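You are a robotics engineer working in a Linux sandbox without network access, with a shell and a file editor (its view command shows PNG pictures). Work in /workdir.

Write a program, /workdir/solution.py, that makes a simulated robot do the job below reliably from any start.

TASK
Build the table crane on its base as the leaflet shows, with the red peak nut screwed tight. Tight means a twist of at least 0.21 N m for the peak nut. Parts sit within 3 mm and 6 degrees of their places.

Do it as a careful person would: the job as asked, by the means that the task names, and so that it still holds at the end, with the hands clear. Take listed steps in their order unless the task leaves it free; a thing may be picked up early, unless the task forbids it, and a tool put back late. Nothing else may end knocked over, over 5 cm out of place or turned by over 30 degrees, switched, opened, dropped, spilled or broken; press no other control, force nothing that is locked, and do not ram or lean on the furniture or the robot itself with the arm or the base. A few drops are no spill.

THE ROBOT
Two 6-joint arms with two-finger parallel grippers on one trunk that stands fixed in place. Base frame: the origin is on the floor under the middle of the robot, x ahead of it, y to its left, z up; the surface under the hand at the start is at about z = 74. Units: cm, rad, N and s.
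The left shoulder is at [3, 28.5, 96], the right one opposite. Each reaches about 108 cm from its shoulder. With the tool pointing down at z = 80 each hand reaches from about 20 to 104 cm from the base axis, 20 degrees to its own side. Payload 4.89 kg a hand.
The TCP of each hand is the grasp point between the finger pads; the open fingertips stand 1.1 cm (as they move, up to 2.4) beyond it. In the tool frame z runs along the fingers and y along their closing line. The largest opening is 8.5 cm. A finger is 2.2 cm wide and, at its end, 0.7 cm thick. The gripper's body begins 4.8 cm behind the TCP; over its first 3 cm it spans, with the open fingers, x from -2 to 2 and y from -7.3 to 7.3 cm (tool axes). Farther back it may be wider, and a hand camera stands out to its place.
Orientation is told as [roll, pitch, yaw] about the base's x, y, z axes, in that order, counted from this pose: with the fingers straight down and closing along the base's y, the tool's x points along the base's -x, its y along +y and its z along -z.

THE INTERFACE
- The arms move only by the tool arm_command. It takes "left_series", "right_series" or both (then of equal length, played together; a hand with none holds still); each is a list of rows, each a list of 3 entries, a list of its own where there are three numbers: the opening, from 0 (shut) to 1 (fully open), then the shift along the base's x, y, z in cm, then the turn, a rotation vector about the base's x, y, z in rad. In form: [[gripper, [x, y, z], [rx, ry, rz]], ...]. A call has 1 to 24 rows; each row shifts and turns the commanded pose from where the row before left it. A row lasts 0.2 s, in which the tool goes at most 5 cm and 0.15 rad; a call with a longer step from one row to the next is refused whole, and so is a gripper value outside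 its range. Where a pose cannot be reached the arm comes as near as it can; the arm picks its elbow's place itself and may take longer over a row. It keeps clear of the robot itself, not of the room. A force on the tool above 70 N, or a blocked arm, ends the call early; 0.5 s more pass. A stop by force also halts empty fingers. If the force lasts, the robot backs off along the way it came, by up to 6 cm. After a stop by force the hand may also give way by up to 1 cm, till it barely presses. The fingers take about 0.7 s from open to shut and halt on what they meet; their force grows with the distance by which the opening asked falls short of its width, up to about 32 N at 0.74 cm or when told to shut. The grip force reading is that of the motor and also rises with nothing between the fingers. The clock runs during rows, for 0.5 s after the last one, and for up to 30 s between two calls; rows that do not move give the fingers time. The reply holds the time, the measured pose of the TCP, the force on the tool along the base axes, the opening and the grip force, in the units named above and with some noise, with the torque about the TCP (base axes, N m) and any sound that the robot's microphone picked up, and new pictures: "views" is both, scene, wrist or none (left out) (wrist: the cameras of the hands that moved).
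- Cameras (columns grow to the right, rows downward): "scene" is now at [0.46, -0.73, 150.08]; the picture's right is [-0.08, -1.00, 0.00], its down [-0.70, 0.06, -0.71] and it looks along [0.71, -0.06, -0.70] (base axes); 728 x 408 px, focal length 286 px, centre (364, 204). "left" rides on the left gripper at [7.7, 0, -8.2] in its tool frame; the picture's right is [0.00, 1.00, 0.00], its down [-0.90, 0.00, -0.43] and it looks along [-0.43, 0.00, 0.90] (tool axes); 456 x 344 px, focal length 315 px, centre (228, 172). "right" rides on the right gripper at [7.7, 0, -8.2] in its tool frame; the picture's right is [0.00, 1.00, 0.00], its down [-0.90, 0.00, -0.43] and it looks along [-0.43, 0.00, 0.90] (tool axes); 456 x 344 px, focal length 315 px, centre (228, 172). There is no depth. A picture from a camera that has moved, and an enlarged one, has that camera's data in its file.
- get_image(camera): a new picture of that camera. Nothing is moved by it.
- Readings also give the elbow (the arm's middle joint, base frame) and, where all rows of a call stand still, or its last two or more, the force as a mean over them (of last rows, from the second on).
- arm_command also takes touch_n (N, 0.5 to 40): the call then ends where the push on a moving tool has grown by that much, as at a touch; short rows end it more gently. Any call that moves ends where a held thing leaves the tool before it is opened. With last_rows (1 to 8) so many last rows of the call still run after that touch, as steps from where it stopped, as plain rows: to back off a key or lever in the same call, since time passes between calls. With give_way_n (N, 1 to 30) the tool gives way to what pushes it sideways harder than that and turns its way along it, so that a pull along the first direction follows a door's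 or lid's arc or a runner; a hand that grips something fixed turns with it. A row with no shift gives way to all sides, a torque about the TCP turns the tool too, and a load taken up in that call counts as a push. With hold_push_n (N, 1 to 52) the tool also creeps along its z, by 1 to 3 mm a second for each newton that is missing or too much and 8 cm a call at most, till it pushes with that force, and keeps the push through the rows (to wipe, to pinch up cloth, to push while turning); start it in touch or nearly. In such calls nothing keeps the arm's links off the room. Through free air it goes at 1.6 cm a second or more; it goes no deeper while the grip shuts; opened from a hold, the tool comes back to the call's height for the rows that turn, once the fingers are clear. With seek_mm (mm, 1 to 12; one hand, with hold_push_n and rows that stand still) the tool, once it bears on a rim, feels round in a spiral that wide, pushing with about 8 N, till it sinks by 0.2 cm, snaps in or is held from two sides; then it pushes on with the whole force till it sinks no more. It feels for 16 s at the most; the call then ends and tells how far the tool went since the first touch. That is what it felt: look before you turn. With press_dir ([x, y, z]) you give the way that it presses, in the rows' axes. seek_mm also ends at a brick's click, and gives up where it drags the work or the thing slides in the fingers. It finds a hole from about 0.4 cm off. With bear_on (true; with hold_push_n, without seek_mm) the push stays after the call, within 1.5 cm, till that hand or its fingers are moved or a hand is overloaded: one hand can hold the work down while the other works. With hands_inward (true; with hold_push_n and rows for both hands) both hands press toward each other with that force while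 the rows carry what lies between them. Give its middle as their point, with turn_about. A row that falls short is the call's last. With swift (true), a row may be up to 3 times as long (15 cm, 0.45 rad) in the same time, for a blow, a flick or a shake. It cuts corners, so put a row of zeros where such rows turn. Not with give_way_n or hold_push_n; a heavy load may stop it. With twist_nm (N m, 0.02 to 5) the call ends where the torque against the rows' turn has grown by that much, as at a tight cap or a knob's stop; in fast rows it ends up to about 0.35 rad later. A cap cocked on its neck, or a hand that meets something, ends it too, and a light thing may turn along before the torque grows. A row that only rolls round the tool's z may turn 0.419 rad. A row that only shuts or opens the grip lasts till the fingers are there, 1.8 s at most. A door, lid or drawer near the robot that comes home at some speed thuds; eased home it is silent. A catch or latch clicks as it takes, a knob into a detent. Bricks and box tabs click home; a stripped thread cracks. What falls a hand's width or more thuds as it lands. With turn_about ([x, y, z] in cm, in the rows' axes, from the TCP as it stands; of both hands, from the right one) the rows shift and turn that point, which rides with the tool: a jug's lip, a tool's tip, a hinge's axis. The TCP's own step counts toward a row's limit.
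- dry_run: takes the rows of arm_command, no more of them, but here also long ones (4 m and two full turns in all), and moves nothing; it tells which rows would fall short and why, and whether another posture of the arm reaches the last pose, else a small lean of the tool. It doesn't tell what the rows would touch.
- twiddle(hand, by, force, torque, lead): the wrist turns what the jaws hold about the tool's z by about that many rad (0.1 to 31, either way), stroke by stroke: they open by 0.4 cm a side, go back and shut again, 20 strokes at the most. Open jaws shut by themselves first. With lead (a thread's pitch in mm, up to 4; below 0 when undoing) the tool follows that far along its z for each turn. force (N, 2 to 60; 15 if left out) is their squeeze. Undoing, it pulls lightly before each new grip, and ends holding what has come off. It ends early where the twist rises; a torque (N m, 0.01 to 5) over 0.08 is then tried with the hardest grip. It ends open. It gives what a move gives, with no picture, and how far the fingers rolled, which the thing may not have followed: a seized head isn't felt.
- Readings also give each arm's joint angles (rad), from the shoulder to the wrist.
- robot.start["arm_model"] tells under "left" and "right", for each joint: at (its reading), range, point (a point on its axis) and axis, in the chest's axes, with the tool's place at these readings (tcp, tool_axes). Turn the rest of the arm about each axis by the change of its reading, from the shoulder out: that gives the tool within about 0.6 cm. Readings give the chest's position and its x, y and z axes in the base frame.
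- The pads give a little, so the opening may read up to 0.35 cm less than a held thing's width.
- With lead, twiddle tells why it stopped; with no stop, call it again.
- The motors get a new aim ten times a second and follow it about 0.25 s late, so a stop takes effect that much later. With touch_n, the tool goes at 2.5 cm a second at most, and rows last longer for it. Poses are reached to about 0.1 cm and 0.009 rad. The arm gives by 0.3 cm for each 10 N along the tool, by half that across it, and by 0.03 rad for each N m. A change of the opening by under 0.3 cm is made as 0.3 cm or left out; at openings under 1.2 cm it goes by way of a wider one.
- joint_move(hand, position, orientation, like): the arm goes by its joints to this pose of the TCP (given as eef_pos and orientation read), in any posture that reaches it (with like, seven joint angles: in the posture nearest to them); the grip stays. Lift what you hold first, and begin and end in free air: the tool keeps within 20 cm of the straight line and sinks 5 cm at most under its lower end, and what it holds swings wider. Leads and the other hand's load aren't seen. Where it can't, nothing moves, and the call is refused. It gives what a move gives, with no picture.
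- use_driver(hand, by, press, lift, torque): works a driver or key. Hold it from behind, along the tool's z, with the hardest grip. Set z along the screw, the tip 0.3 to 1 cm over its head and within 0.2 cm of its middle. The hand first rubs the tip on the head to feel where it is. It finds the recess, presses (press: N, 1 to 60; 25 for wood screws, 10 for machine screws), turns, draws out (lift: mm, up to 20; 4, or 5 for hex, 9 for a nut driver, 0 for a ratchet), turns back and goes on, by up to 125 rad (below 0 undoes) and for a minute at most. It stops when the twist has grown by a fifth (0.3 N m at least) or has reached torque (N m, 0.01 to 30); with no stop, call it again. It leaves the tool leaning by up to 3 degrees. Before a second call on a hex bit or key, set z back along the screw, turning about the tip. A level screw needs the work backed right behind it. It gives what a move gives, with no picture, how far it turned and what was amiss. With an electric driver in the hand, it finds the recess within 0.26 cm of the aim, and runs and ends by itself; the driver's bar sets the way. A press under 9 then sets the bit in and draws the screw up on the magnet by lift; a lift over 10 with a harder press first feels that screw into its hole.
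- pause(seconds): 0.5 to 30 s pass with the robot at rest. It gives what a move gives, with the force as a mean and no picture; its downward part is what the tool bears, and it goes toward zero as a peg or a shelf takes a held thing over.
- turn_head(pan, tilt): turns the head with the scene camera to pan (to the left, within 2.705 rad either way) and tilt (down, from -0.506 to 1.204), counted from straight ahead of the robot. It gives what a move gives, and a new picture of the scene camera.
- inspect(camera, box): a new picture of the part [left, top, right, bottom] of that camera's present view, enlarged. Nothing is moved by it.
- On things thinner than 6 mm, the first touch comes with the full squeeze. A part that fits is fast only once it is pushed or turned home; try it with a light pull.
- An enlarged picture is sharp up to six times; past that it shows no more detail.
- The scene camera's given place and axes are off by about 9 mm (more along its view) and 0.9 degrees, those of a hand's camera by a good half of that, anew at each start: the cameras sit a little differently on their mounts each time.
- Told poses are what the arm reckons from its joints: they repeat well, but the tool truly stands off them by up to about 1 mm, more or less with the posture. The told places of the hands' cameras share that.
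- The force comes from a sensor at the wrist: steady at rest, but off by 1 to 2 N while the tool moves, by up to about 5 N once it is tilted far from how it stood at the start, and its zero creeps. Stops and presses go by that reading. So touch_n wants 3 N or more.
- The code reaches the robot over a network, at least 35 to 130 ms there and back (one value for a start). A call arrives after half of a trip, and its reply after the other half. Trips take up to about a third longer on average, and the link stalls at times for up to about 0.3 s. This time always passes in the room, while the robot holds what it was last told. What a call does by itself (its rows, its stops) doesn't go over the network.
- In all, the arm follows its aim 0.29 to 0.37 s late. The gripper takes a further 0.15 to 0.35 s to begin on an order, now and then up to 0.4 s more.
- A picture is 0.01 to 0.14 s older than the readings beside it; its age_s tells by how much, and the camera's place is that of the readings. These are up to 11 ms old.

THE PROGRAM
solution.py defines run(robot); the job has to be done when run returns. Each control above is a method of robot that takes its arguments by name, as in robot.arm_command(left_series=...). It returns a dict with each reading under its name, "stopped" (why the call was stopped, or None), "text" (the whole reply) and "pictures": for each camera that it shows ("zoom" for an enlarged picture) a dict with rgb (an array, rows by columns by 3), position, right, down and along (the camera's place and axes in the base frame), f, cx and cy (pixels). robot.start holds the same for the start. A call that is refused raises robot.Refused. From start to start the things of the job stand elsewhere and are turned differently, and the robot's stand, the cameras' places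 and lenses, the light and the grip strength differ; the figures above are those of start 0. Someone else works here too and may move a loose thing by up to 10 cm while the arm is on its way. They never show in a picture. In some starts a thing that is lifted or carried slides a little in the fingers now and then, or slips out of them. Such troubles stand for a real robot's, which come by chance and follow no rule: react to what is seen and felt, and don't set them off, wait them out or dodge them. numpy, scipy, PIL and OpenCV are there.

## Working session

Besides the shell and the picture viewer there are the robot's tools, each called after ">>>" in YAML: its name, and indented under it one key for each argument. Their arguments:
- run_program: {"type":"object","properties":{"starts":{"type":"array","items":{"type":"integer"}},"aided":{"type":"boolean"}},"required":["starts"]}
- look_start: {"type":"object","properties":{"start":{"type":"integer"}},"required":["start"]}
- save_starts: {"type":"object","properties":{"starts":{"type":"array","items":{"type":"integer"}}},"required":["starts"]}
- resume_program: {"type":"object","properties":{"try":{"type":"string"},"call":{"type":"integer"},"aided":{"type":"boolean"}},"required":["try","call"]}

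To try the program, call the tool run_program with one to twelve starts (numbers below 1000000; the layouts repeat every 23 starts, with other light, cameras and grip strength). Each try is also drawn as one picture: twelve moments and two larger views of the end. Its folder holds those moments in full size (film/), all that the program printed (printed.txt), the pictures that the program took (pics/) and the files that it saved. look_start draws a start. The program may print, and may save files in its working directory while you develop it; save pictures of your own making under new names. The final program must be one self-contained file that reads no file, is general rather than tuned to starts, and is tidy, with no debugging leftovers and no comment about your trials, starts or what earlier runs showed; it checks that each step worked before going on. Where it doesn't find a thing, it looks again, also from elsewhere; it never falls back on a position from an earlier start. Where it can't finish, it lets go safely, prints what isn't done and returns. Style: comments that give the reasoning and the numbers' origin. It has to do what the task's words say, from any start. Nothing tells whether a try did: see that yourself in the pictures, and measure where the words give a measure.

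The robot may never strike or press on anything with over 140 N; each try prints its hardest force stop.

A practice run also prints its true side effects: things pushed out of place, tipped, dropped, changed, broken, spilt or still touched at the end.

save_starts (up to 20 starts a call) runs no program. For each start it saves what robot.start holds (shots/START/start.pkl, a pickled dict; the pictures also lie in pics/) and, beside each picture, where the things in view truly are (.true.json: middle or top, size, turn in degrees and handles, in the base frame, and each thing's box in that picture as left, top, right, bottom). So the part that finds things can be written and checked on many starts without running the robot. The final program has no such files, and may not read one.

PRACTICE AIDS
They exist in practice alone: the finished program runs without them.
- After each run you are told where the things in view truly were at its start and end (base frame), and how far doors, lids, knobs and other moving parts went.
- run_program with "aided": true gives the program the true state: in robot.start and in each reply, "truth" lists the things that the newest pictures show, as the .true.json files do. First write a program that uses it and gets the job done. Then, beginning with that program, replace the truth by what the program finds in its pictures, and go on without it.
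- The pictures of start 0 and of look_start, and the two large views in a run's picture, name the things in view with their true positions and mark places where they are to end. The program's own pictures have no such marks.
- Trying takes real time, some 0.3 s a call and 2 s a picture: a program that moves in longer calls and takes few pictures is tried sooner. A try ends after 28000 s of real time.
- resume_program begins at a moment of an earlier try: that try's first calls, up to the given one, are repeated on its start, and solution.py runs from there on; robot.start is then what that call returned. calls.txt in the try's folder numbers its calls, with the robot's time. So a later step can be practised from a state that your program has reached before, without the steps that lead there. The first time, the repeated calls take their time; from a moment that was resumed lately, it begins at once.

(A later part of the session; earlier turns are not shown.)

```bash
cd /workdir && wc -l src/*.py && cat src/j_build.py
```

```text
   125 src/a_head.py
   224 src/b_kit.py
   153 src/c_body.py
   190 src/d_world.py
    99 src/e_hand.py
   504 src/f_plan.py
   235 src/g_view.py
   311 src/h_search.py
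   437 src/i_watch.py
   438 src/j_build.py
  2716 total
# ----------------------------------------------------------------- building

GENTLE = 30        # slows a straight move to 0.8 cm a second, so that a touch stops it within 0.2 cm
PITCH_MM = 1.25    # of the nut's thread, from how far it sinks in a turn
TORQUE = .27       # the task asks for 0.21 N m; the reading is off by up to 0.03
PATIENCE = 70      # the pieces of work and weighted troubles allowed for one step; picking up a fallen part takes about 5


class Builder:
    def __init__(self, robot):
        self.robot = robot
        # The last two come from a search that is left with nothing to choose from; a new look is the cure for that, too.
        self.mishaps = (Trouble, robot.Refused, ValueError, cv2.error)
        self.hands = [Hand(robot, side) for side in ('left', 'right')]
        self.world = World(74.)
        self.watcher = Watcher(self.world, self.hands)
        self.planner = Planner(self.world, self.hands)
        self.tight = False
        self.aim = np.eye(4)    # the tool pose at which a hand was last to take or seat a part
        self.unsure_at = None   # a point round which the table needs a new look
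        self.crane_unsure = False

    def build(self):
        """Does the next thing that needs doing, until all is done or one step has taken too much."""
        world, effort = self.world, collections.Counter()
        while True:
            number = len(world.crane)
            if effort[number] > PATIENCE:
                raise Stuck('step %d went wrong too often' % number)
            if self.tight and number <= NUT:
                raise Stuck('the tower has fallen with the jib screwed on')
            try:
                if not number:
                    self.watcher.get_bearings(.4 * math.sin(effort[0]))
                    self.unsure_at = world.crane[0].middle if self.watcher.missing() else None
                elif self.work():
                    return
            except self.mishaps as trouble:
                isinstance(trouble, Trouble) or note('CRASH', *__import__('traceback').format_exc().splitlines()[-9:])
                print('Step %d: %s.' % (number, trouble))
                effort[number] += getattr(trouble, 'weight', Trouble.weight)
                self.take_stock(trouble)
            effort[number] += 1

    def take_stock(self, trouble):
        """Notes what a trouble means for the steps that follow."""
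        tool = self.watcher.active.tool
        if isinstance(trouble, Dropped):
            self.forget(trouble.thing)
            # The hand stops up to 7 cm beyond where the part left it.
            self.crane_unsure = any(length((part.middle - self.unsure_at)[:2]) < part.shape.radius + 8 for part in self.world.crane[1:])
        elif not isinstance(trouble, Changed):
            self.planner.failed.append(self.aim)
        if self.unsure_at is None:
            self.unsure_at = (self.aim if apart(self.aim, tool)[0] < 15 else tool)[:3, 3]

    def forget(self, thing):
        self.unsure_at = thing.middle
        self.world.things = self.world.others(thing)

    def work(self):
        """Does one piece of work.  Gives whether the crane is finished."""
        world, watcher = self.world, self.watcher
        if watcher.active.holds:
            self.put_down(watcher.active, self.planner.way_down(watcher.active))
        elif self.crane_unsure:
            self.crane_unsure = False
            watcher.audit()
        elif self.unsure_at is not None:
            point, self.unsure_at = self.unsure_at, None
            watcher.look_round(point)
        elif len(world.crane) > NUT and not self.tight:
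            self.tighten()
            self.square_up()
        elif not world.step:
            self.square_up()
            return True
        elif not any(world.adopt(thing) for thing in world.loose()):
            self.carry(self.planner.next_move())
        return False

    def carry(self, move):
        note('move', move.hand.side, move.thing.shape.name, move.final, move.cost, move.grip.pitch / DEG, tilts(move.pick) / DEG, 'pinch' * (move.place is None))
        hand = move.hand
        self.take(move)
        if move.thing is self.world.crane[0]:
            self.slide(hand, move.place[:3, 3] - move.pick[:3, 3])
        elif move.place is None or move.final and hand.gap > move.grip.width + .12:
            # A part that reads too wide has jammed askew between the pads.  Like a pinched one, it needs a new grip.
            self.put_down(hand, self.planner.way_down(hand))
        elif move.final:
            self.draw_in(hand, shifted(move.place, (self.world.step.depth + 1) * UP))
            self.put_in(hand, move.place)
        else:
            self.draw_in(hand, shifted(move.place, LIFT * UP))
            self.put_down(hand, move.place)

    def draw_in(self, hand, place):
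        """A part isn't lifted high at the table's edge, where a fall would lose it; it is first taken farther in."""
        leg = self.planner.way_in(hand, place) if hand.holds.resting and hand.holds.bottom < self.world.table + .5 else None
        note('draw in', self.world.risk(hand.holds.shape, hand.holds.middle[None]), leg is not None and leg[-1, :3, 3] - leg[0, :3, 3])
        if leg is not None and hand.follow([line(hand.tool, leg[0]), leg], 2):
            raise Trouble('the %s hand was held up on its way in from the edge' % hand.side)

    def take(self, move):
        """Looks at a part from close by, goes round it, grips it and checks the grip's width."""
        world, watcher, hand, thing, grip = self.world, self.watcher, move.hand, move.thing, move.grip
        name, planned, self.aim = thing.shape.name, thing.pose, move.pick
        watcher.go(hand, watcher.vantage(hand, move.pick, grip.open, thing, apply(move.pick, [[0, 0, 1]])[0], (6, 9)), grip.open)
        views = [hand.look()]
        if watcher.refit(thing, views) is False and not thing.vague:
            self.lose(thing)
            raise Changed('the %s is no longer where it was' % name)
        if watcher.strike_missing(views, thing):
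            raise Changed('a part beside the %s is no longer where it was' % name)
        pick = thing.pose @ inverse(planned) @ move.pick
        if not self.suits(hand, pick, grip.open, world.others(thing)):
            raise Trouble('the %s lies otherwise than planned' % name)
        self.go_round(hand, pick, name)
        hand.set_gap(0)
        note('gap', hand.gap, grip.width)
        # The gap tells a part's width to within 0.06 cm; the cab's and the counterweights' sides differ by only 0.2.
        error = abs(hand.gap - grip.width)
        twins = [T for T in (thing.pose @ thing.shape.lookalikes)[1:]
                 if abs(np.ptp(apply(T, thing.shape.corners) @ pick[:3, 1]) - hand.gap) < error - .06]
        if hand.gap > EMPTY and (move.place is None or error < .35 and not (twins and error > .13)):
            hand.holds, hand.width, hand.origin = thing, hand.gap, hand.tool
            # The closing pads centre the part and square it to themselves; the rest of what the hand missed its aim by remains.
            miss = inverse(pick) @ hand.tool
            miss = pose(miss[:3, 3] * [1, 0, 1], turn(turn_vector(miss[:3, :3]) * [0, 1, 0]))
            hand.grip = inverse(thing.pose) @ hand.tool if move.place is None else grip.tool @ miss
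            return
        hand.set_gap(max(grip.open, hand.gap + 2 * SLACK))
        hand.straight(backed(hand.tool, LIFT))
        if twins and error < .5:
            sights = watcher.sights(views, thing)
            thing.pose = world.lay(thing.shape, max(twins, key=lambda T: judge(thing.shape, T, sights)[0])).pose
        else:
            self.lose(thing)
        raise Trouble('the %s is not as wide between the fingers as it should be' % name)

    def lose(self, thing):
        """Has a part looked for anew."""
        if thing in self.world.crane:
            self.crane_unsure = True
        else:
            self.forget(thing)

    def go_round(self, hand, tool, name):
        """Lowers the open fingers round a part, ready to stop at a touch."""
        above = backed(tool, LIFT)
        way = find_way(self.world, hand.arm, hand.tool, above, hand.gap, self.world.things)
        # Feeling for a touch makes the hand slow, so a long way is gone without.
        if not way or len(way) > 1:
            self.watcher.go(hand, above)
            way = []
        stopped = hand.follow(way + [line(above if way else hand.tool, tool)], touch_n=5)
        note('at pick', stopped, hand.tool[:3, 3] - tool[:3, 3])
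        if apart(hand.tool, tool)[0] > .3:
            hand.straight(backed(hand.tool, LIFT))
            raise Trouble('the hand did not get round the %s: %s' % (name, stopped))

    def suits(self, hand, T, gap, things):
        """Whether a hand can take up a pose, to within the models' doubt."""
        return hand.arm.spare(T[None])[0] > .1 and self.world.hand_room(hand.arm, T[None], gap, things)[0] > -.05

    def let_go(self, hand):
        hand.holds = None
        hand.set_gap(hand.width + 2 * SLACK)

    def look_back(self, hand, thing):
        """Draws the open hand away from a part and looks at it."""
        gap = hand.opening * FULL_GAP
        self.watcher.go(hand, self.watcher.vantage(hand, hand.tool, gap, thing, thing.middle, (6, 9)), lift=LIFT)
        return hand.look()

    def check_grip(self, hand, view):
        """Measures how the part sits in the fingers, where it may have slid or turned.  Gives whether that was clear."""
        watcher, thing = self.watcher, hand.holds
        sights = watcher.sights([view], thing)
        for last in (False, True):
            score, T = find_in_hand(thing.shape, thing.pose, sights)
            distance, angle = apart(T, thing.pose)
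            note('in hand', thing.shape.name, score, *delta(hand.tool, T @ hand.grip), hand.gap)
            if last or score > GOOD and distance + 2 * angle < .18:
                break
            # Edges behind the part can feign a slide, so a second view with another background has to bear it out.
            watcher.go(hand, watcher.backdrop(hand), lift=LIFT)
            sights[0].view = copy.copy(view)
            sights[0].view.tool = hand.tool
            sights = watcher.sights([hand.look()], thing) + sights
        if score > GOOD:
            thing.pose, hand.grip = T, inverse(T) @ hand.tool
        return score > GOOD

    def put_down(self, hand, place):
        """Sets the held part on the table, with the tool about at place."""
        world, watcher, thing = self.world, self.watcher, hand.holds
        goal, self.aim = place @ inverse(hand.grip), place
        watcher.go(hand, shifted(place, LIFT * UP), lift=LIFT)
        view = hand.look()
        if watcher.strike_missing([view], thing):
            self.unsure_at = place[:3, 3]
        clear = self.check_grip(hand, view)
        # A part that has turned in the fingers is levelled again, as far as the hand has room.
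        if self.suits(hand, goal @ hand.grip, hand.width + 2 * SLACK, world.others(thing)):
            place = goal @ hand.grip
        if sum(apart(hand.tool, shifted(place, LIFT * UP))) > .3:
            watcher.go(hand, shifted(place, LIFT * UP))
        hand.straight(shifted(place, -.6 * UP), GENTLE / 1.5, touch_n=3)
        note('down', hand.tool[:3, 3] - place[:3, 3])
        if clear and thing.bottom > Thing(thing.shape, goal).bottom + .8:
            hand.straight(shifted(hand.tool, LIFT * UP))
            world.spots = world.spots[np.linalg.norm(world.spots - thing.middle[:2], axis=1) > 8]
            raise Changed('something is in the way where the %s was to be set down' % thing.shape.name)
        self.let_go(hand)
        laid = world.lay(thing.shape, thing.pose)
        thing.pose, thing.resting, thing.vague = laid.pose, laid.resting, False
        if not watcher.refit(thing, [self.look_back(hand, thing)]) or not thing.resting:
            self.forget(thing)

    def slide(self, hand, shift):
        """Slides the gripped base over the table."""
        base, before = hand.holds, self.world.crane[0].pose
        try:
            hand.straight(shifted(hand.tool, shift), 8)
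        except Dropped:
            print('The base has slipped out of the fingers.')
        self.let_go(hand)
        after, base.pose = upright(base.pose, self.world.table), before
        self.world.shift(base, after)
        self.crane_unsure = not self.watcher.check_built(base, self.watcher.sights([self.look_back(hand, base)], base))

    def put_in(self, hand, place):
        """Takes the held part to its place on the crane, seats it, lets go and checks that it sits."""
        world, watcher, thing, step = self.world, self.watcher, hand.holds, self.world.step
        below, clear, lift, self.aim = world.crane[step.on], step.depth + .7, LIFT, place
        # Of the part's poses that are alike, the one that will match its seat is kept.
        hand.grip = inverse(thing.shape.likest(inverse(hand.grip), inverse(place) @ world.place))
        thing.pose = hand.tool @ inverse(hand.grip)

        def goal(height=0.):
            return shifted(world.place @ hand.grip, height * UP)

        # The chamfers take up about 0.15 cm.  After a miss the hand feels round by that much: most of all along the pads,
        # where the part's place in the fingers is known least well.
        for along, across in ((0, 0), (.15, 0), (-.15, 0), (0, .12), (0, -.12), (.3, 0), (-.3, 0)):
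            above = watcher.vantage(hand, goal(clear - LIFT), hand.gap, below, world.place[:3, 3], (LIFT + 1, LIFT + 4))
            watcher.go(hand, above, lift=lift)
            sights, lift = [], 0
            for last in (False, True):
                view = hand.look()
                sights += watcher.sights([view], below)
                seen = watcher.check_built(below, sights)
                if seen is False or last and seen is None and below is world.crane[0]:
                    self.crane_unsure = True
                    raise Changed('the %s is not where it was' % below.shape.name)
                gauge = last and not step.push and Gauge(world, view)
                hidden = last and world.blocks_view(hand.tool[None], world.others(thing))[0]
                if not hidden and not self.check_grip(hand, view):
                    raise Trouble('it is not clear how the %s sits in the fingers' % step.name)
                if not all(self.suits(hand, goal(h), hand.width + gap, world.others(thing)) for h, gap in ((0, 0), (0, SLACK), (clear, 0))):
                    raise Trouble('as the %s sits in the fingers, the hand has no room at its place' % step.name)
                y = goal()[:3, 1]
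                tool = shifted(goal(), along * unit(np.cross(y, UP)) + across * y)
                watcher.go(hand, shifted(tool, clear * UP))
            note('above', hand.tool[:3, 3] - tool[:3, 3])
            if self.ease_in(hand, step, tool, gauge) if gauge else self.push_in(hand, step, tool):
                break
            # A tower that has tipped is let back slowly.
            hand.straight(shifted(hand.tool, UP), GENTLE)
            hand.straight(shifted(tool, clear * UP), 4)
        else:
            raise Trouble('the %s does not go in' % step.name)
        self.let_go(hand)
        thing.pose = shifted(world.place, THREAD * UP * (step.name == 'nut'))
        if step.name != 'nut':
            self.check_seated(hand, thing, below)
        if not world.adopt(thing):
            raise Trouble('the %s does not sit in its place' % step.name)

    def push_in(self, hand, step, tool):
        """Lowers the held part until the tool is at this pose or meets the step's force.  Gives whether it went all the way."""
        # The arm gives by 0.3 cm for each 10 N, so it aims that much lower, and by 0.2 cm more for the doubt in height.
        end = THREAD * (step.name == 'nut')
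        hand.straight(shifted(tool, (end - .2 - .03 * step.push) * UP), GENTLE, touch_n=step.push)
        note('push', hand.tool[:3, 3] - tool[:3, 3])
        return hand.tool[2, 3] - tool[2, 3] < end + SEATED

    def ease_in(self, hand, step, tool, gauge):
        """Lowers a part to just above its seat.  Gives whether it went in.

        Beside the tower's axis the crane's top tips before the wrist feels a push.  So the part stops 0.35 cm past each
        point where it could catch, and the camera has to show that the top hasn't given way by nearly as much.
        """
        # The hook's swivel meets the hole 3.65 cm above the seat.  Its plug may press the long jib all the way without harm.
        hook, most = step.name == 'hook', min(.22, gauge.lever * 4 * DEG)
        for height in (3.3, .05) if hook else (step.depth - .35, .15):
            stopped = hand.straight(shifted(tool, height * UP), GENTLE, touch_n=3)
            shift = gauge.read(hand.look())
            note('ease', height, stopped, hand.tool[:3, 3] - tool[:3, 3])
            if hook and height < 1 and not stopped and shift is not None and -shift[2] > most:
                # The jib ducks under 0.1 N, too little for the plug's chamfer to work.  Led round in a shrinking spiral,
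                # the plug passes over the hole, and the jib rises round it.
                t = np.linspace(0, 1, 23)
                spiral = apply(spin(6 * math.pi * t), [.25 * gauge.outward])[:, 0] * (1 - t[:, None])
                stopped = hand.rows([(shift, np.zeros(3)) for shift in np.diff(spiral, axis=0, prepend=0, append=0)], touch_n=3)
                shift = gauge.read(hand.look())
                note('spiral', stopped, hand.tool[:3, 3] - tool[:3, 3])
            if stopped or shift is None or -shift[2] > most:
                return False
            # Where the part has pushed the top aside, the hand takes that back, or the tower would rock when let go.
            tool = shifted(tool, -shift * [1, 1, 0] * (length(shift[:2]) > .08))
        if length(shift) > .1:
            hand.straight(shifted(hand.tool, -shift), GENTLE)
        return True

    def check_seated(self, hand, thing, below):
        """Looks how a part that was just let go sits; in doubt, again from both sides."""
        world, watcher, pushed = self.world, self.watcher, self.world.step.push
        views = [self.look_back(hand, thing)]
        # A part that was only eased in may lean in its pocket, which hardly shows along the jib.
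        if not pushed:
            views += watcher.look_along(hand, thing.middle, world.place[:3, 1])
        for last, doubt, reaches in ((False, [.1, .1, .3, .03, .03, .05], (.3, .15, .1)), (True, LEANING / 3, (1, .7, .5, .3, .15, .1))):
            watcher.check_built(below, watcher.sights(views, below))
            sights = watcher.sights(views, thing)
            T = fit(thing.shape, world.place, sights, doubt, reaches)
            score = judge(thing.shape, T, sights, True)[0]
            rival = (0, T) if pushed else find_leaning(thing.shape, world.place, sights)
            note('rival', score, rival[0], lean(rival[1]) / DEG)
            if rival[0] > score + .05:
                score, T = rival
            note('seated', thing.shape.name, score, judge(thing.shape, T, sights, True)[1], *delta(world.place, T))
            if last or score > GOOD + .1 and world.sits(thing.shape, T):
                break
            views += watcher.look_at(hand, thing.middle, 22, (1.3, .3), (-1.3, .3))
        thing.pose, thing.resting = T, False
        if score < GOOD:
            self.forget(thing)
            self.crane_unsure = True
            raise Changed('the %s is not to be seen in its place' % thing.shape.name)

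    def reach_nut(self):
        """Brings open fingers round the nut's ring from straight above."""
        world, watcher, (jib, nut) = self.world, self.watcher, self.world.crane[JIB:NUT + 1]
        options = self.planner.options(nut.shape, nut.pose, world.others(nut), LIFT, .01)
        own = np.array([grip.cost for grip in nut.shape.grips])
        hand = min(self.hands, key=lambda h: (options[h][0] + own).min() - (h is watcher.active))
        k = (options[hand][0] + own).argmin()
        if np.isinf(options[hand][0][k]):
            raise Stuck('no hand reaches the nut')
        self.aim, grip, before = options[hand][1][k], nut.shape.grips[k], nut.pose
        watcher.go(hand, shifted(self.aim, 5 * UP), grip.open)
        if watcher.check_built(jib, watcher.sights([hand.look()], jib)) is False:
            self.crane_unsure = True
            raise Changed('the jib is not where it was')
        self.go_round(hand, shifted(self.aim, (nut.pose - before)[:3, 3] * [1, 1, 0]), 'nut')
        hand.width = grip.width
        return hand

    def tighten(self):
        """Screws the nut down until the twist rises, and checks that it is then on its seat."""
        world, watcher, hand = self.world, self.watcher, self.watcher.active
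        jib, nut = world.crane[JIB:NUT + 1]
        if length(hand.tool[:3, 3] - nut.middle) > 2 or tilts(hand.tool) > 3 * DEG:
            hand = self.reach_nut()
        above_nut = hand.tool[2, 3] - nut.pose[2, 3]
        # The thread takes about 38 rad.  The wrist drifts as it twiddles, so it is centred again every 9 rad.
        for _ in range(7):
            hand.straight(pose(nut.pose[:3, 3] + above_nut * UP, swing(hand.tool[:3, 2], -UP) @ hand.tool[:3, :3]), 4)
            reply = hand.read(self.robot.twiddle(hand=hand.side, by=9., lead=PITCH_MM, torque=TORQUE))
            hand.opening = hand.gap / FULL_GAP
            views, seat_z = [hand.look()], seat(STEPS[NUT - 1], jib.pose)[2, 3]
            nut.pose = upright(nut.pose, max(nut.pose[2, 3] - reply['fingers rolled'] * PITCH_MM / 20 / math.pi, seat_z))
            if watcher.check_built(nut, watcher.sights(views, nut)) is False:
                world.crane = world.crane[:NUT]
                self.forget(nut)
                raise Changed('the nut is not on its stud')
            height = nut.pose[2, 3] - seat_z
            note('twiddle', reply['stopped'], reply['fingers rolled'], height, reply[hand.side + '_torque'], hand.tool[:3, 3] - nut.pose[:3, 3])
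            if 'torque' in (reply['stopped'] or ''):
                self.tight = height < SEATED
                if self.tight:
                    nut.pose = seat(STEPS[NUT - 1], jib.pose)
                    break
                # It binds above its seat, so it is eased by a quarter turn to let it settle.
                hand.read(self.robot.twiddle(hand=hand.side, by=-1.5))
        hand.straight(shifted(hand.tool, LIFT * UP))
        if not self.tight:
            raise Stuck('the nut does not get tight')

    def square_up(self):
        """Checks the crane and turns the jib back in line with the base.  Tightening twists the tower by the play of its joints."""
        world, (base, jib) = self.world, (self.world.crane[0], self.world.crane[JIB])
        for last in (False, False, True):
            self.watcher.audit()
            twist = heading(inverse(base.pose) @ jib.pose)
            note('twist', twist / DEG, (inverse(base.pose) @ jib.pose)[:3, 3], turn_vector((inverse(base.pose) @ jib.pose)[:3, :3]) / DEG)
            # 0.4 degrees are 1.2 mm at the jib's tip.
            if abs(twist) < .4 * DEG or last:
                return
            hand = self.reach_nut()
            hand.set_gap(0)
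            # The pads take up 0.2 degrees.  The twist limit is far under what would undo the nut.
            back = turn(-(twist + math.copysign(.2 * DEG, twist)) * UP)
            hand.straight(turned_about(hand.tool, jib.pose[:3, 3], back), 8, twist_nm=.1)
            self.let_go(hand)
            hand.straight(shifted(hand.tool, LIFT * UP))
            deck = world.crane[JIB - 1]
            world.shift(deck, turned_about(deck.pose, jib.pose[:3, 3], turn(-twist * UP)))

    def withdraw(self):
        """Sets down what is in the fingers, at worst where the hand is, and takes the hands away from the table."""
        hand = self.watcher.active
        for last in (False, False, True):
            try:
                if hand.holds and last:
                    hand.straight(shifted(hand.tool, (self.world.table - hand.holds.bottom) * UP), 10, touch_n=3)
                    self.let_go(hand)
                elif hand.holds:
                    self.put_down(hand, self.planner.way_down(hand))
                self.watcher.go(hand, hand.rest, lift=LIFT)
                return
            except self.mishaps as trouble:
                print('Drawing back: %s.' % trouble)


def run(robot):
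    builder = Builder(robot)
    try:
        builder.build()
        print('The crane is built and its nut is tight.')
    except Trouble as trouble:
        left = [step.name for step in STEPS[max(len(builder.world.crane) - 1, 0):]]
        print('Gave up: %s. Not built in: %s. The nut is %s.'
              % (trouble, ', '.join(left) or 'nothing', 'tight' if builder.tight else 'not tight'))
    builder.withdraw()
```

```bash
cd /workdir && cat src/i_watch.py
```

```text
# ------------------------------------------------------- moving and watching

# Tool poses for a survey by the left hand, as (x, y, z, inward tilt); the right hand's are their mirror images.
# From 33 cm up each picture covers 55 x 40 cm of the table, and together they cover all that the hands reach.
SURVEY = [(64, 36, 34, 12 * DEG), (80, 36, 32, 0), (76, 6, 32, 0), (64, 6, 34, 12 * DEG)]


class Watcher:
    """Moves the hands, one at a time, and keeps the picture of the world up to date."""

    def __init__(self, world, hands):
        self.world, self.hands = world, hands
        self.active = hands[0]

    def go(self, hand, T, gap=None, lift=0.):
        """Moves a hand to T on a free way, which begins straight up by lift.  The other hand goes to its rest first."""
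        for other in self.hands:
            if other is not hand and apart(other.tool, other.rest)[0] > 3:
                self.travel(other, other.rest)
        # A way holds for one gap only, so the fingers change it at rest: before the way if they have room there, else after it.
        if gap and min(self.world.hand_room(hand.arm, hand.tool[None], g, self.world.things)[0] for g in np.linspace(hand.gap, gap, 5)) > .5:
            hand.set_gap(gap)
        self.travel(hand, T, lift)
        if gap:
            hand.set_gap(gap)

    def travel(self, hand, T, lift=0.):
        world, things, load = self.world, self.world.others(hand.holds), hand.load
        # A part that is taken off a pin or out of a hole has to come up all the way first.
        while hand.holds and 0 < lift < 6 and world.room(apply(shifted(hand.tool, lift * UP), load[:, :3])[None], load[:, 3], things)[0] < 0:
            lift += 1
        start = shifted(hand.tool, lift * UP) if hand.holds else backed(hand.tool, lift)
        legs = find_way(world, hand.arm, start, T, hand.gap, things, load)
        if legs is None:
            raise Trouble('the %s hand has no free way' % hand.side)
        self.active = hand
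        # At full speed the lagging arm cuts corners by up to 1 cm, and the least knock would topple the tower.
        room = world.hand_room(hand.arm, np.concatenate(legs), hand.gap, world.crane[MAST + 1:], load, -99).min()
        note('way', len(legs), room, hand.gap)
        stopped = hand.follow([line(hand.tool, start)] * (lift > 0) + legs, np.interp(room, [1.5, 3], [2, 1]))
        if stopped or apart(hand.tool, T)[0] > 1:
            raise Trouble('the %s hand was held up on its way: %s' % (hand.side, stopped))

    def outlooks(self, hand, point, distance):
        """The free tool poses from which a hand's camera sees a point at a distance."""
        world, arm = self.world, hand.arm
        leans = [(0, 0)] + list(itertools.product(np.array([15, 30, 45]) * DEG, np.arange(8) * 45 * DEG))
        leans = [(math.sin(t) * math.cos(a), math.sin(t) * math.sin(a), -math.cos(t)) for t, a in leans]
        z, rolls = np.repeat(leans, 13, 0), np.tile(np.linspace(-2.7, 2.7, 13), len(leans))
        tools = arm.tools(point - 10 * z, z, rolls)
        # A little above the picture's middle the fingers hide nothing.
        tools[:, :3, 3] = point - tools[:, :3, :3] @ apply(hand.mount, distance * unit([[0, -.08, 1]]))[0]
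        tools = tools[(arm.spare(tools) > 1) & (tools[:, 2, 3] > world.table + LOOSE_HEIGHT + 4)]
        return tools[world.hand_room(arm, tools, FULL_GAP, world.things) > 2] if len(tools) else tools

    def look_at(self, hand, point, distance, *stances):
        """Views of a point from a distance.  Each stance is a wrist roll and an outward tilt; the hand comes as near to it as it can."""
        tools, views = self.outlooks(hand, point, distance), []
        for roll, tilt in stances if len(tools) else ():
            wanted = math.sin(tilt) * unit((point - hand.arm.root) * [1, 1, 0]) - math.cos(tilt) * UP
            wanted = hand.arm.tools(point[None], wanted[None], np.array([roll]))[0]
            self.go(hand, min(tools, key=lambda T: apart(T, wanted)[1]), FULL_GAP)
            views.append(hand.look())
        return views

    def look_along(self, hand, point, axis):
        """A close view of a point within about 45 degrees of a level axis, with as small a turn of the hand as will do."""
        tools = self.outlooks(hand, point, 20)
        if not len(tools):
            return []
        self.go(hand, max(tools, key=lambda T: min(abs(unit((T @ hand.mount)[:3, 3] - point) @ axis), .7) - .15 * apart(T, hand.tool)[1]), FULL_GAP)
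        return [hand.look()]

    def backdrop(self, hand):
        """A tool pose near the present one, from which the least is seen behind the held part."""
        world, things = self.world, self.world.others(hand.holds)
        tools = shifted(hand.tool, grid((0, -8, 8), (0, -8, 8), (4, 9)))
        risks = world.risk(hand.holds.shape, np.vstack([hand.tool[:3, 3], tools[:, :3, 3]]))
        tools = tools[(hand.arm.spare(tools) > LEAST_SPARE) & (risks[1:] < risks[0] + 1)
                      & (world.hand_room(hand.arm, tools, hand.gap, things, hand.load) > WAY_ROOM)]
        # The line of sight past the part, which widens as the part's outline does.
        far = np.arange(1.3, 4, .1)
        behind = CAMERA + np.outer(far, apply(inverse(hand.grip), hand.holds.shape.middle[None])[0] - CAMERA)
        return max(tools, key=lambda T: world.room(apply(T, behind)[None], 1.5 * far, things, -99)[0] - .1 * apart(T, hand.tool)[0],
                   default=shifted(hand.tool, LIFT * UP))

    def survey(self, hand, yaw=0.):
        """Views of a hand's half of the table."""
        views = []
        for x, y, z, tilt in SURVEY:
            at = [x, y if hand.side == 'left' else -y, self.world.table + z]
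            T = pose(at, turn([0, tilt, 0]) @ turn(yaw * UP) @ FINGERS_DOWN)
            if self.world.hand_room(hand.arm, T[None], FULL_GAP, self.world.things)[0] > 2:
                self.go(hand, T, FULL_GAP)
                views.append(hand.look())
        return views

    def vantage(self, hand, T, gap, thing, point, heights):
        """A tool pose near T, raised by one of the heights, from which a thing's edges round a point show well."""
        world = self.world
        shifts = grid((-6, -3, 0, 3, 6), (-6, -3, 0, 3, 6), heights)
        shifts = shifts[np.argsort(np.linalg.norm(shifts - heights[0] * UP, axis=1), kind='stable')]
        tools = shifted(T, shifts)
        tools = tools[hand.arm.spare(tools) > LEAST_SPARE]
        if len(tools):
            tools = tools[world.hand_room(hand.arm, tools, gap, world.others(hand.holds), hand.load) > .8]
        best, most = shifted(T, min(heights[0], LIFT) * UP), -1
        for rank, tool in enumerate(tools[:25]):
            held = [Thing(hand.holds.shape, tool @ inverse(hand.grip))] if hand.holds else []
            marks = Marks(Sight(View(hand, tool, gap), world.others(thing, hand.holds) + held), thing.shape, thing.pose)
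            hidden = held and world.blocks_view(tool[None], world.others(hand.holds))[0]
            # Edges count by their length and nearness to the point, and have to run both ways in the picture.
            weights = marks.lengths / (1 + (np.linalg.norm(apply(thing.pose, marks.points) - point, axis=1) / 5) ** 4)
            merit = min(np.linalg.eigvalsh(marks.normals.T * weights @ marks.normals)[0] / 90, 1) - .015 * rank - .5 * bool(hidden)
            if merit > most:
                best, most = tool, merit
            if most > .985 - .015 * rank:
                break
        return best

    def sights(self, views, *apart_from):
        return [Sight(view, self.world.others(*apart_from)) for view in views]

    def nearer_first(self, point):
        """The hands in the order in which they are asked to look at a point.  Changing hands takes time."""
        return sorted(self.hands, key=lambda hand: length(hand.arm.root - point) - 25 * (hand is self.active))

    def get_bearings(self, yaw):
        """Surveys the table with the hands turned by yaw, calibrates the cameras on the base and finds the parts."""
        world = self.world
        world.things = []
        views = [view for hand in self.hands for view in self.survey(hand, yaw)]
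        self.place_leaflet(views)
        for view in views[::-1]:
            self.locate('base', [view], GOOD + .1)
        if not world.all('base'):
            raise Trouble('the base is nowhere to be seen')
        base = world.all('base')[0]
        seen_at = {hand: self.calibrate(hand, base, views) for hand in self.hands[::-1]}
        one, other = seen_at.values()
        if apart(one, other)[0] > .45:
            raise Changed('the hands see the base at different places')
        # Each arm's told poses are off by about 1 mm; the mean of the two is taken as true.
        base.pose = pose((one + other)[:3, 3] / 2, one[:3, :3])
        world.table = base.pose[2, 3]
        for hand in self.hands:
            hand.offset = base.pose[:3, 3] - seen_at[hand][:3, 3]
            hand.tool = shifted(hand.tool, hand.offset)
        for view in views:
            view.tool = shifted(view.tool, view.hand.offset)
        # Only the stripe tells the front from the back, and a single view may have had it hidden.
        sights = self.sights(views, base)
        base.pose = max((base.pose, base.pose @ spin(math.pi)), key=lambda T: judge(base.shape, T, sights)[0])
        world.begin(base)
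        self.place_leaflet(views)
        for name in self.missing() + ['stand']:
            self.locate(name, views, GOOD + .1)
        world.insets = table_inset(self.sights(views), world.table)
        # Parts are set down at least 9 cm from the table's edge.
        inner = (world.insets > 9) & (np.abs(CELLS - [70, 0]) < [21, 45]).all(2)
        world.spots = CELLS[::4, ::4][inner[::4, ::4]]

    def place_leaflet(self, views):
        world = self.world
        T = find_leaflet([Sight(view, []) for view in views], world.table)
        if T is not None:
            world.things = world.others(*world.all('leaflet')) + [Thing(world.kit['leaflet'], T)]

    def calibrate(self, hand, base, views):
        """Finds how a camera truly sits on its hand, from new views of the base.  Gives the base's pose as this hand sees it."""
        told, start, sights, poses = hand.mount, upright(base.pose), [], []
        near = np.linalg.norm(CELLS - base.middle[:2], axis=2) < 9

        def rating(T, sight):
            return max(judge(base.shape, P, [sight])[0] for P in (T, T @ spin(math.pi)))

        # Rolled and tilted views tell the camera's shift from its turn, and both from the table's height.
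        for distance, *stance in ((30, 0, 0), (24, 1.5, 0), (24, 0, .6), (24, -1.5, 0), (34, .8, .3), (34, -.8, .3)):
            for view in self.look_at(hand, base.middle, distance, stance) if len(sights) < 4 else ():
                views.append(view)
                sight = Sight(view, [])
                T = max(search(base.shape, [sight], start[2, 3], near), key=first, default=(0, start))[1]
                T = min(T, T @ spin(math.pi), key=lambda T: apart(T, start)[1])
                # The distance is still in doubt, and from a wrong one the fit takes the plate's top edge for its foot.
                ray = unit(T[:3, 3] - view.camera[:3, 3])
                T = max((fit(base.shape, shifted(T, d * ray), [sight], [1, 1, 1, .02, .02, .1]) for d in (0, -1.2, 1.2)),
                        key=lambda T: rating(T, sight))
                if rating(T, sight) > GOOD + .15:
                    sights.append(sight)
                    poses.append(T)

        def adopt(y):
            hand.mount = told @ pose(y[:3], turn(y[3:6]))
            return nudged(start, np.r_[y[6:9], 0, 0, y[9]], start[:3, 3])

        def misses(y):
            T = adopt(y)
            return np.concatenate([m.misses(T) for m in marks])

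        if len(sights) >= 3:
            # The mount is told to within about 0.5 cm and 0.5 degrees.
            x, doubt = np.zeros(10), np.array([.7, .7, .7, .015, .015, .015, 2, 2, 1, .1])
            # First each view's edges are matched by its own fit, then by the one that all share.
            for blurs in ((20, 4, 1), (.6,), (.6,), (.6,)):
                marks = [Marks(sight, base.shape, T).match(.12) for sight, T in zip(sights, poses)]
                for blur in blurs:
                    for m in marks:
                        m.blur = blur
                    x = settle(misses, np.concatenate([m.weights for m in marks]) * blur ** 2, x, doubt)
                poses = [adopt(x)] * len(sights)
            note('calibrated', hand.side, x, [rating(poses[0], sight) for sight in sights])
            if all(rating(poses[0], sight) > GOOD + .1 for sight in sights):
                return poses[0]
        hand.mount = told
        raise Trouble("the %s hand's views of the base do not agree" % hand.side)

    def refit(self, thing, views):
        """Brings a loose thing's pose up to date.  Gives whether the views show it there, or None if they don't show enough."""
        shape, sights = thing.shape, self.sights(views, thing)
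        if judge(shape, thing.pose, sights)[1] < .3:
            return None
        doubt, found = LAID if thing.resting else LEANING / 8, []
        # A fair score may still come from a pose that is 0.5 cm off, so short of a high one the search is widened.
        for reaches, by_colour in (((), False), ((1, .7, .5), False), ((1.5, 1, .5), True)):
            T = fit(shape, fit(shape, thing.pose, sights, doubt, reaches, by_colour=by_colour), sights, doubt, (.3, .15, .1))
            found.append((judge(shape, T, sights, not thing.resting)[0] - .03 * len(found), T))
            note('refit', shape.name, found[-1][0], apart(T, thing.pose))
            if found[-1][0] > SURE:
                break
        score, T = max(found, key=first)
        if score > GOOD + .05:
            self.world.shift(thing, T)
        return score > GOOD + .05

    def check_built(self, part, sights, turns=(0,)):
        """Brings the pose of a part of the crane up to date.  Gives whether the views show it there, or None if they leave it open."""
        world, name = self.world, part.shape.name
        level = world.foreseen(pose(world.table * UP))[world.crane.index(part)].pose[2, 3]
        # A seated part's height is known, and only the jib may hang a little askew.
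        start = part.pose if name in ('jib', 'nut') else upright(part.pose, level)
        tilt = {'base': .002, 'jib': .02}.get(name, .006)
        doubt, found = [.5, .5, .1 if name == 'nut' else .03, tilt, tilt, .1], []
        # A narrow search may lock on a neighbouring edge; a wide one has to do clearly better to count.
        for angle, reaches in itertools.product(turns, ((.3, .15, .1), (1, .6, .3, .15, .1))):
            T = fit(part.shape, start @ spin(angle), sights, doubt, reaches)
            score, seen = judge(part.shape, T, sights, True)
            found.append((score - .04 * bool(found), score, seen, T))
        _, score, seen, T = max(found, key=first)
        note('built', name, score, seen, *delta(part.pose, T))
        if score < GOOD or seen < .2:
            return False if score < ABSENT and seen > .4 else None
        # Only base and jib are long enough to tell the poses of what is on them.
        if name in ('base', 'jib'):
            world.shift(part, T)
        part.pose = T
        return True

    def audit(self):
        """Looks at the crane; in doubt, from more sides.  A part that isn't in its place, and all after it, no longer count as built."""
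        world, base, views = self.world, self.world.crane[0], []
        top = world.crane[:JIB + 1][-1]
        for stances in (((.5, .25), (-.5, .25)), ((1.8, .1), (-1.8, .1))):
            point = np.r_[base.middle[:2], top.middle[2]]
            views += self.look_at(self.nearer_first(point)[0], point, 30, *stances)
            if not self.check_built(base, self.sights(views, base)):
                self.find_base()
            # The lower slabs are hidden under the upper ones.  The tower's joints let the jib turn by 4 degrees.
            there = {part: number < min(3, len(world.crane) - 2)
                     or self.check_built(part, self.sights(views, part), (0, -.06, .06) if number == JIB else (0,))
                     for number, part in enumerate(world.crane[1:], 1)}
            for step, part in list(zip(world.steps, world.crane[1:]))[::-1]:
                if there[part]:
                    there[world.crane[step.on]] = True
            if there.get(top, True) and False not in there.values():
                return
        for step, part in zip(world.steps, world.crane[1:]):
            if there.get(world.crane[step.on]) is False:
                there[part] = False
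        gone = [part for part in world.crane if there.get(part) is False]
        if gone:
            world.crane, world.things = world.crane[:world.crane.index(gone[0])], world.others(*gone)
            raise Changed('the %s is no longer in its place' % gone[0].shape.name)

    def find_base(self):
        """Looks for the base round where it was; it stands loose, so it may have been moved with all that is on it."""
        world, base = self.world, self.world.crane[0]
        views = self.look_at(self.nearer_first(base.middle)[0], base.middle, 42, (0, 0), (1.3, 0), (-1.3, 0))
        if self.check_built(base, self.sights(views, base)):
            return
        start, near = base.pose, np.linalg.norm(CELLS - base.middle[:2], axis=2) < 18
        found = []
        for _, T in search(base.shape, self.sights(views, *world.crane), world.table, near):
            for P in (T, T @ spin(math.pi)):
                world.shift(base, upright(P, world.table))
                found.append((judge(base.shape, base.pose, self.sights(views, base), True)[0], base.pose))
        score, T = max(found, key=first, default=(0, None))
        world.shift(base, T if score > GOOD else start)
        if not self.check_built(base, self.sights(views, base)):
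            raise Stuck('the base is nowhere to be seen')

    def strike_missing(self, views, *apart_from):
        """Forgets the loose things that the views should show and don't.  Gives whether there were any."""
        world, gone = self.world, []
        for thing in world.loose():
            if thing not in apart_from and any(view.frames(thing.middle) for view in views):
                score, seen = judge(thing.shape, thing.pose, self.sights(views, thing))
                if seen > .7 and score < GOOD and not self.refit(thing, views):
                    note('gone', thing.shape.name, thing.middle, score, seen)
                    gone.append(thing)
        world.things = world.others(*gone)
        return bool(gone)

    def missing(self):
        return [name for name in self.world.kit if name != 'stand' and len(self.world.all(name)) < COUNTS[name]]

    def open_table(self, shape, sights):
        """The cells in front of the leaflet where a part may show.  It may overhang the edge, but the floor could pass for a grey one."""
        world = self.world
        area = table_inset(sights, world.table) > (-2.5 if shape.colour in ('orange', 'red', 'yellow', 'blue') else .5)
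        for leaflet in world.all('leaflet'):
            area &= np.abs(apply(inverse(leaflet.pose), at_height(CELLS, world.table)) - [20, 0, 0])[..., :2].max(2) > 20
        return area

    def locate(self, name, views, least):
        """Adds the parts of a kind that the views show, with at least that score, lying as they usually do."""
        world, shape = self.world, self.world.kit[name]
        while len(world.all(name)) < COUNTS[name]:
            sights, best = self.sights(views), (least, None)
            for score, T in search(shape, sights, world.table, self.open_table(shape, sights)):
                if world.part_room(Thing(shape, T), world.things) > -.45:
                    best = max(best, (score, T), key=first)
                if best[0] > max(least, SURE):
                    break
            if best[1] is None:
                break
            # The table's height isn't known until the base has been measured.
            world.things.append(world.lay(shape, best[1]) if world.crane else Thing(shape, best[1]))
            note('found', name, best[0], world.things[-1].middle, lean(best[1]) / DEG, world.things[-1].resting)

    def floors(self):
        """Heights on the crane at which a fallen part may have come to rest, each with its cells."""
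        for part in self.world.crane[1:JIB + 1]:
            covered = any(length((other.middle - part.middle)[:2]) < 1 and other.shape is part.shape and other.middle[2] > part.middle[2]
                          for other in self.world.crane)
            if not covered:
                top = max(part.shape.prisms, key=lambda prism: prism[3] * prism[4])
                yield part.pose[2, 3] + top[2] + top[5], np.linalg.norm(CELLS[..., None, :] - part.balls[0][0, ::3, :2], axis=3).min(2) < 2

    def unlikely(self, shape, T):
        """What speaks against a loose part at T: it reaches into something, or nothing holds it up."""
        world, thing = self.world, self.world.lay(shape, T)
        # Holes and sockets aren't modelled, so a part in or over its place may seem to reach into the crane.
        at_place = world.step and world.step.name == shape.name and length((T - world.place)[:2, 3]) < 1.5
        room = world.part_room(thing, world.things)
        sunk = max(world.table - thing.bottom - .25, -room - .35 - at_place, 0)
        return min(.4 * sunk, .4) + (0 if thing.resting else .02 + min(.2 * max(room - .5, 0), .2))

    def guesses(self, shape, views, point):
        """Scores and poses for a missing part at the patches of its colour, those near a point first."""
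        world, sights = self.world, self.sights(views)
        unlikely = functools.partial(self.unlikely, shape)
        spots = [(spot, floor) for floor, cells in [(world.table, self.open_table(shape, sights))] + list(self.floors())
                 for spot in itertools.islice(patches(shape, sights, floor, cells), 4)]
        for spot, floor in sorted(spots, key=lambda pair: length(pair[0] - point[:2]))[:5]:
            yield search_tumbled(shape, sights, spot, floor, unlikely)
        # It may also have fallen into its place, or part of the way.
        if world.step and world.step.name == shape.name and length(point[:2] - world.place[:2, 3]) < 8:
            for height in np.arange(0, world.step.depth, .7):
                T = fit(shape, shifted(world.place, height * UP), sights, LEANING / 3)
                score, seen = judge(shape, T, sights, True)
                yield score * min(seen, 1) - .1 * (shape.name == 'slab'), T

    def track_down(self, shape, views, point, doubts):
        """Looks for a part that may lie any way.  Unless the views leave no doubt, the hand goes for a closer look.

        doubts: the scores and things for which even that wasn't clear.  Gives whether the part was found.
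        """
        world, best = self.world, (ABSENT, None)
        for score, T in self.guesses(shape, views, point):
            if score > best[0] and all(length(t.middle - Thing(shape, T).middle) > 2 for _, t in doubts if t.shape is shape):
                best = (score, T)
            if best[0] > SURE:
                break
        score, T = best
        if T is None:
            return False
        thing = world.lay(shape, T)
        note('guess', shape.name, score, thing.middle, lean(T) / DEG, thing.resting)
        if score < SURE or not thing.resting:
            world.things.append(thing)
            near = self.look_at(self.nearer_first(thing.middle)[0], thing.middle, 18 + shape.radius, (0, .3), (2, .2), (-2, .2))
            # What it fell on may have been pushed.
            self.strike_missing(near, thing)
            world.things.remove(thing)
            sights, unlikely = self.sights(near), functools.partial(self.unlikely, shape)
            T = fit(shape, T, sights, LEANING)
            score, T = max((judge(shape, T, sights, True)[0] - .05 - unlikely(T), T),
                           search_tumbled(shape, sights, thing.middle[:2], thing.middle[2] - 1.2, unlikely), key=first)
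            thing = world.lay(shape, T)
            views += near
        note('tracked', shape.name, score, thing.middle, lean(T) / DEG, thing.resting)
        if score > GOOD + .1:
            world.things.append(thing)
        else:
            doubts.append((score, thing))
        return score > GOOD + .1

    def look_round(self, point):
        """Looks what has changed round a point; while parts are missing, from more sides and all over the table."""
        world, views, doubts, hands = self.world, [], [], self.nearer_first(point)
        under = np.r_[point[:2], world.table + 1]

        def rounds():
            place = world.place[:3, 3] if world.step else world.crane[JIB].middle
            over_place = point[2] > place[2] > world.table + 5 and length(point - place) < 12
            yield (self.look_at(hands[0], place, 24, (.8, .2), (-.8, .2)) if over_place else []) \
                + self.look_at(hands[0], under, 36, (0, 0), (1.6, 0))
            yield self.look_at(hands[0], under, 40, (-1.6, 0), (0, .5))
            for hand in hands:
                yield self.survey(hand)
            for hand in hands[::-1]:
                yield self.look_at(hand, world.crane[0].middle, 30, (-1.6, 0), (1.6, 0), (2.7, 0)) + self.look_at(hand, place, 24, (0, .3))

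        for more in rounds():
            views += more
            self.strike_missing(views)
            for name in self.missing():
                while name in self.missing() and self.track_down(world.kit[name], views, point, doubts):
                    pass
            if not self.missing():
                return
        for score, thing in sorted(doubts, key=first, reverse=True):
            if score > ABSENT and thing.shape.name in self.missing():
                thing.vague = True
                world.things.append(thing)
```

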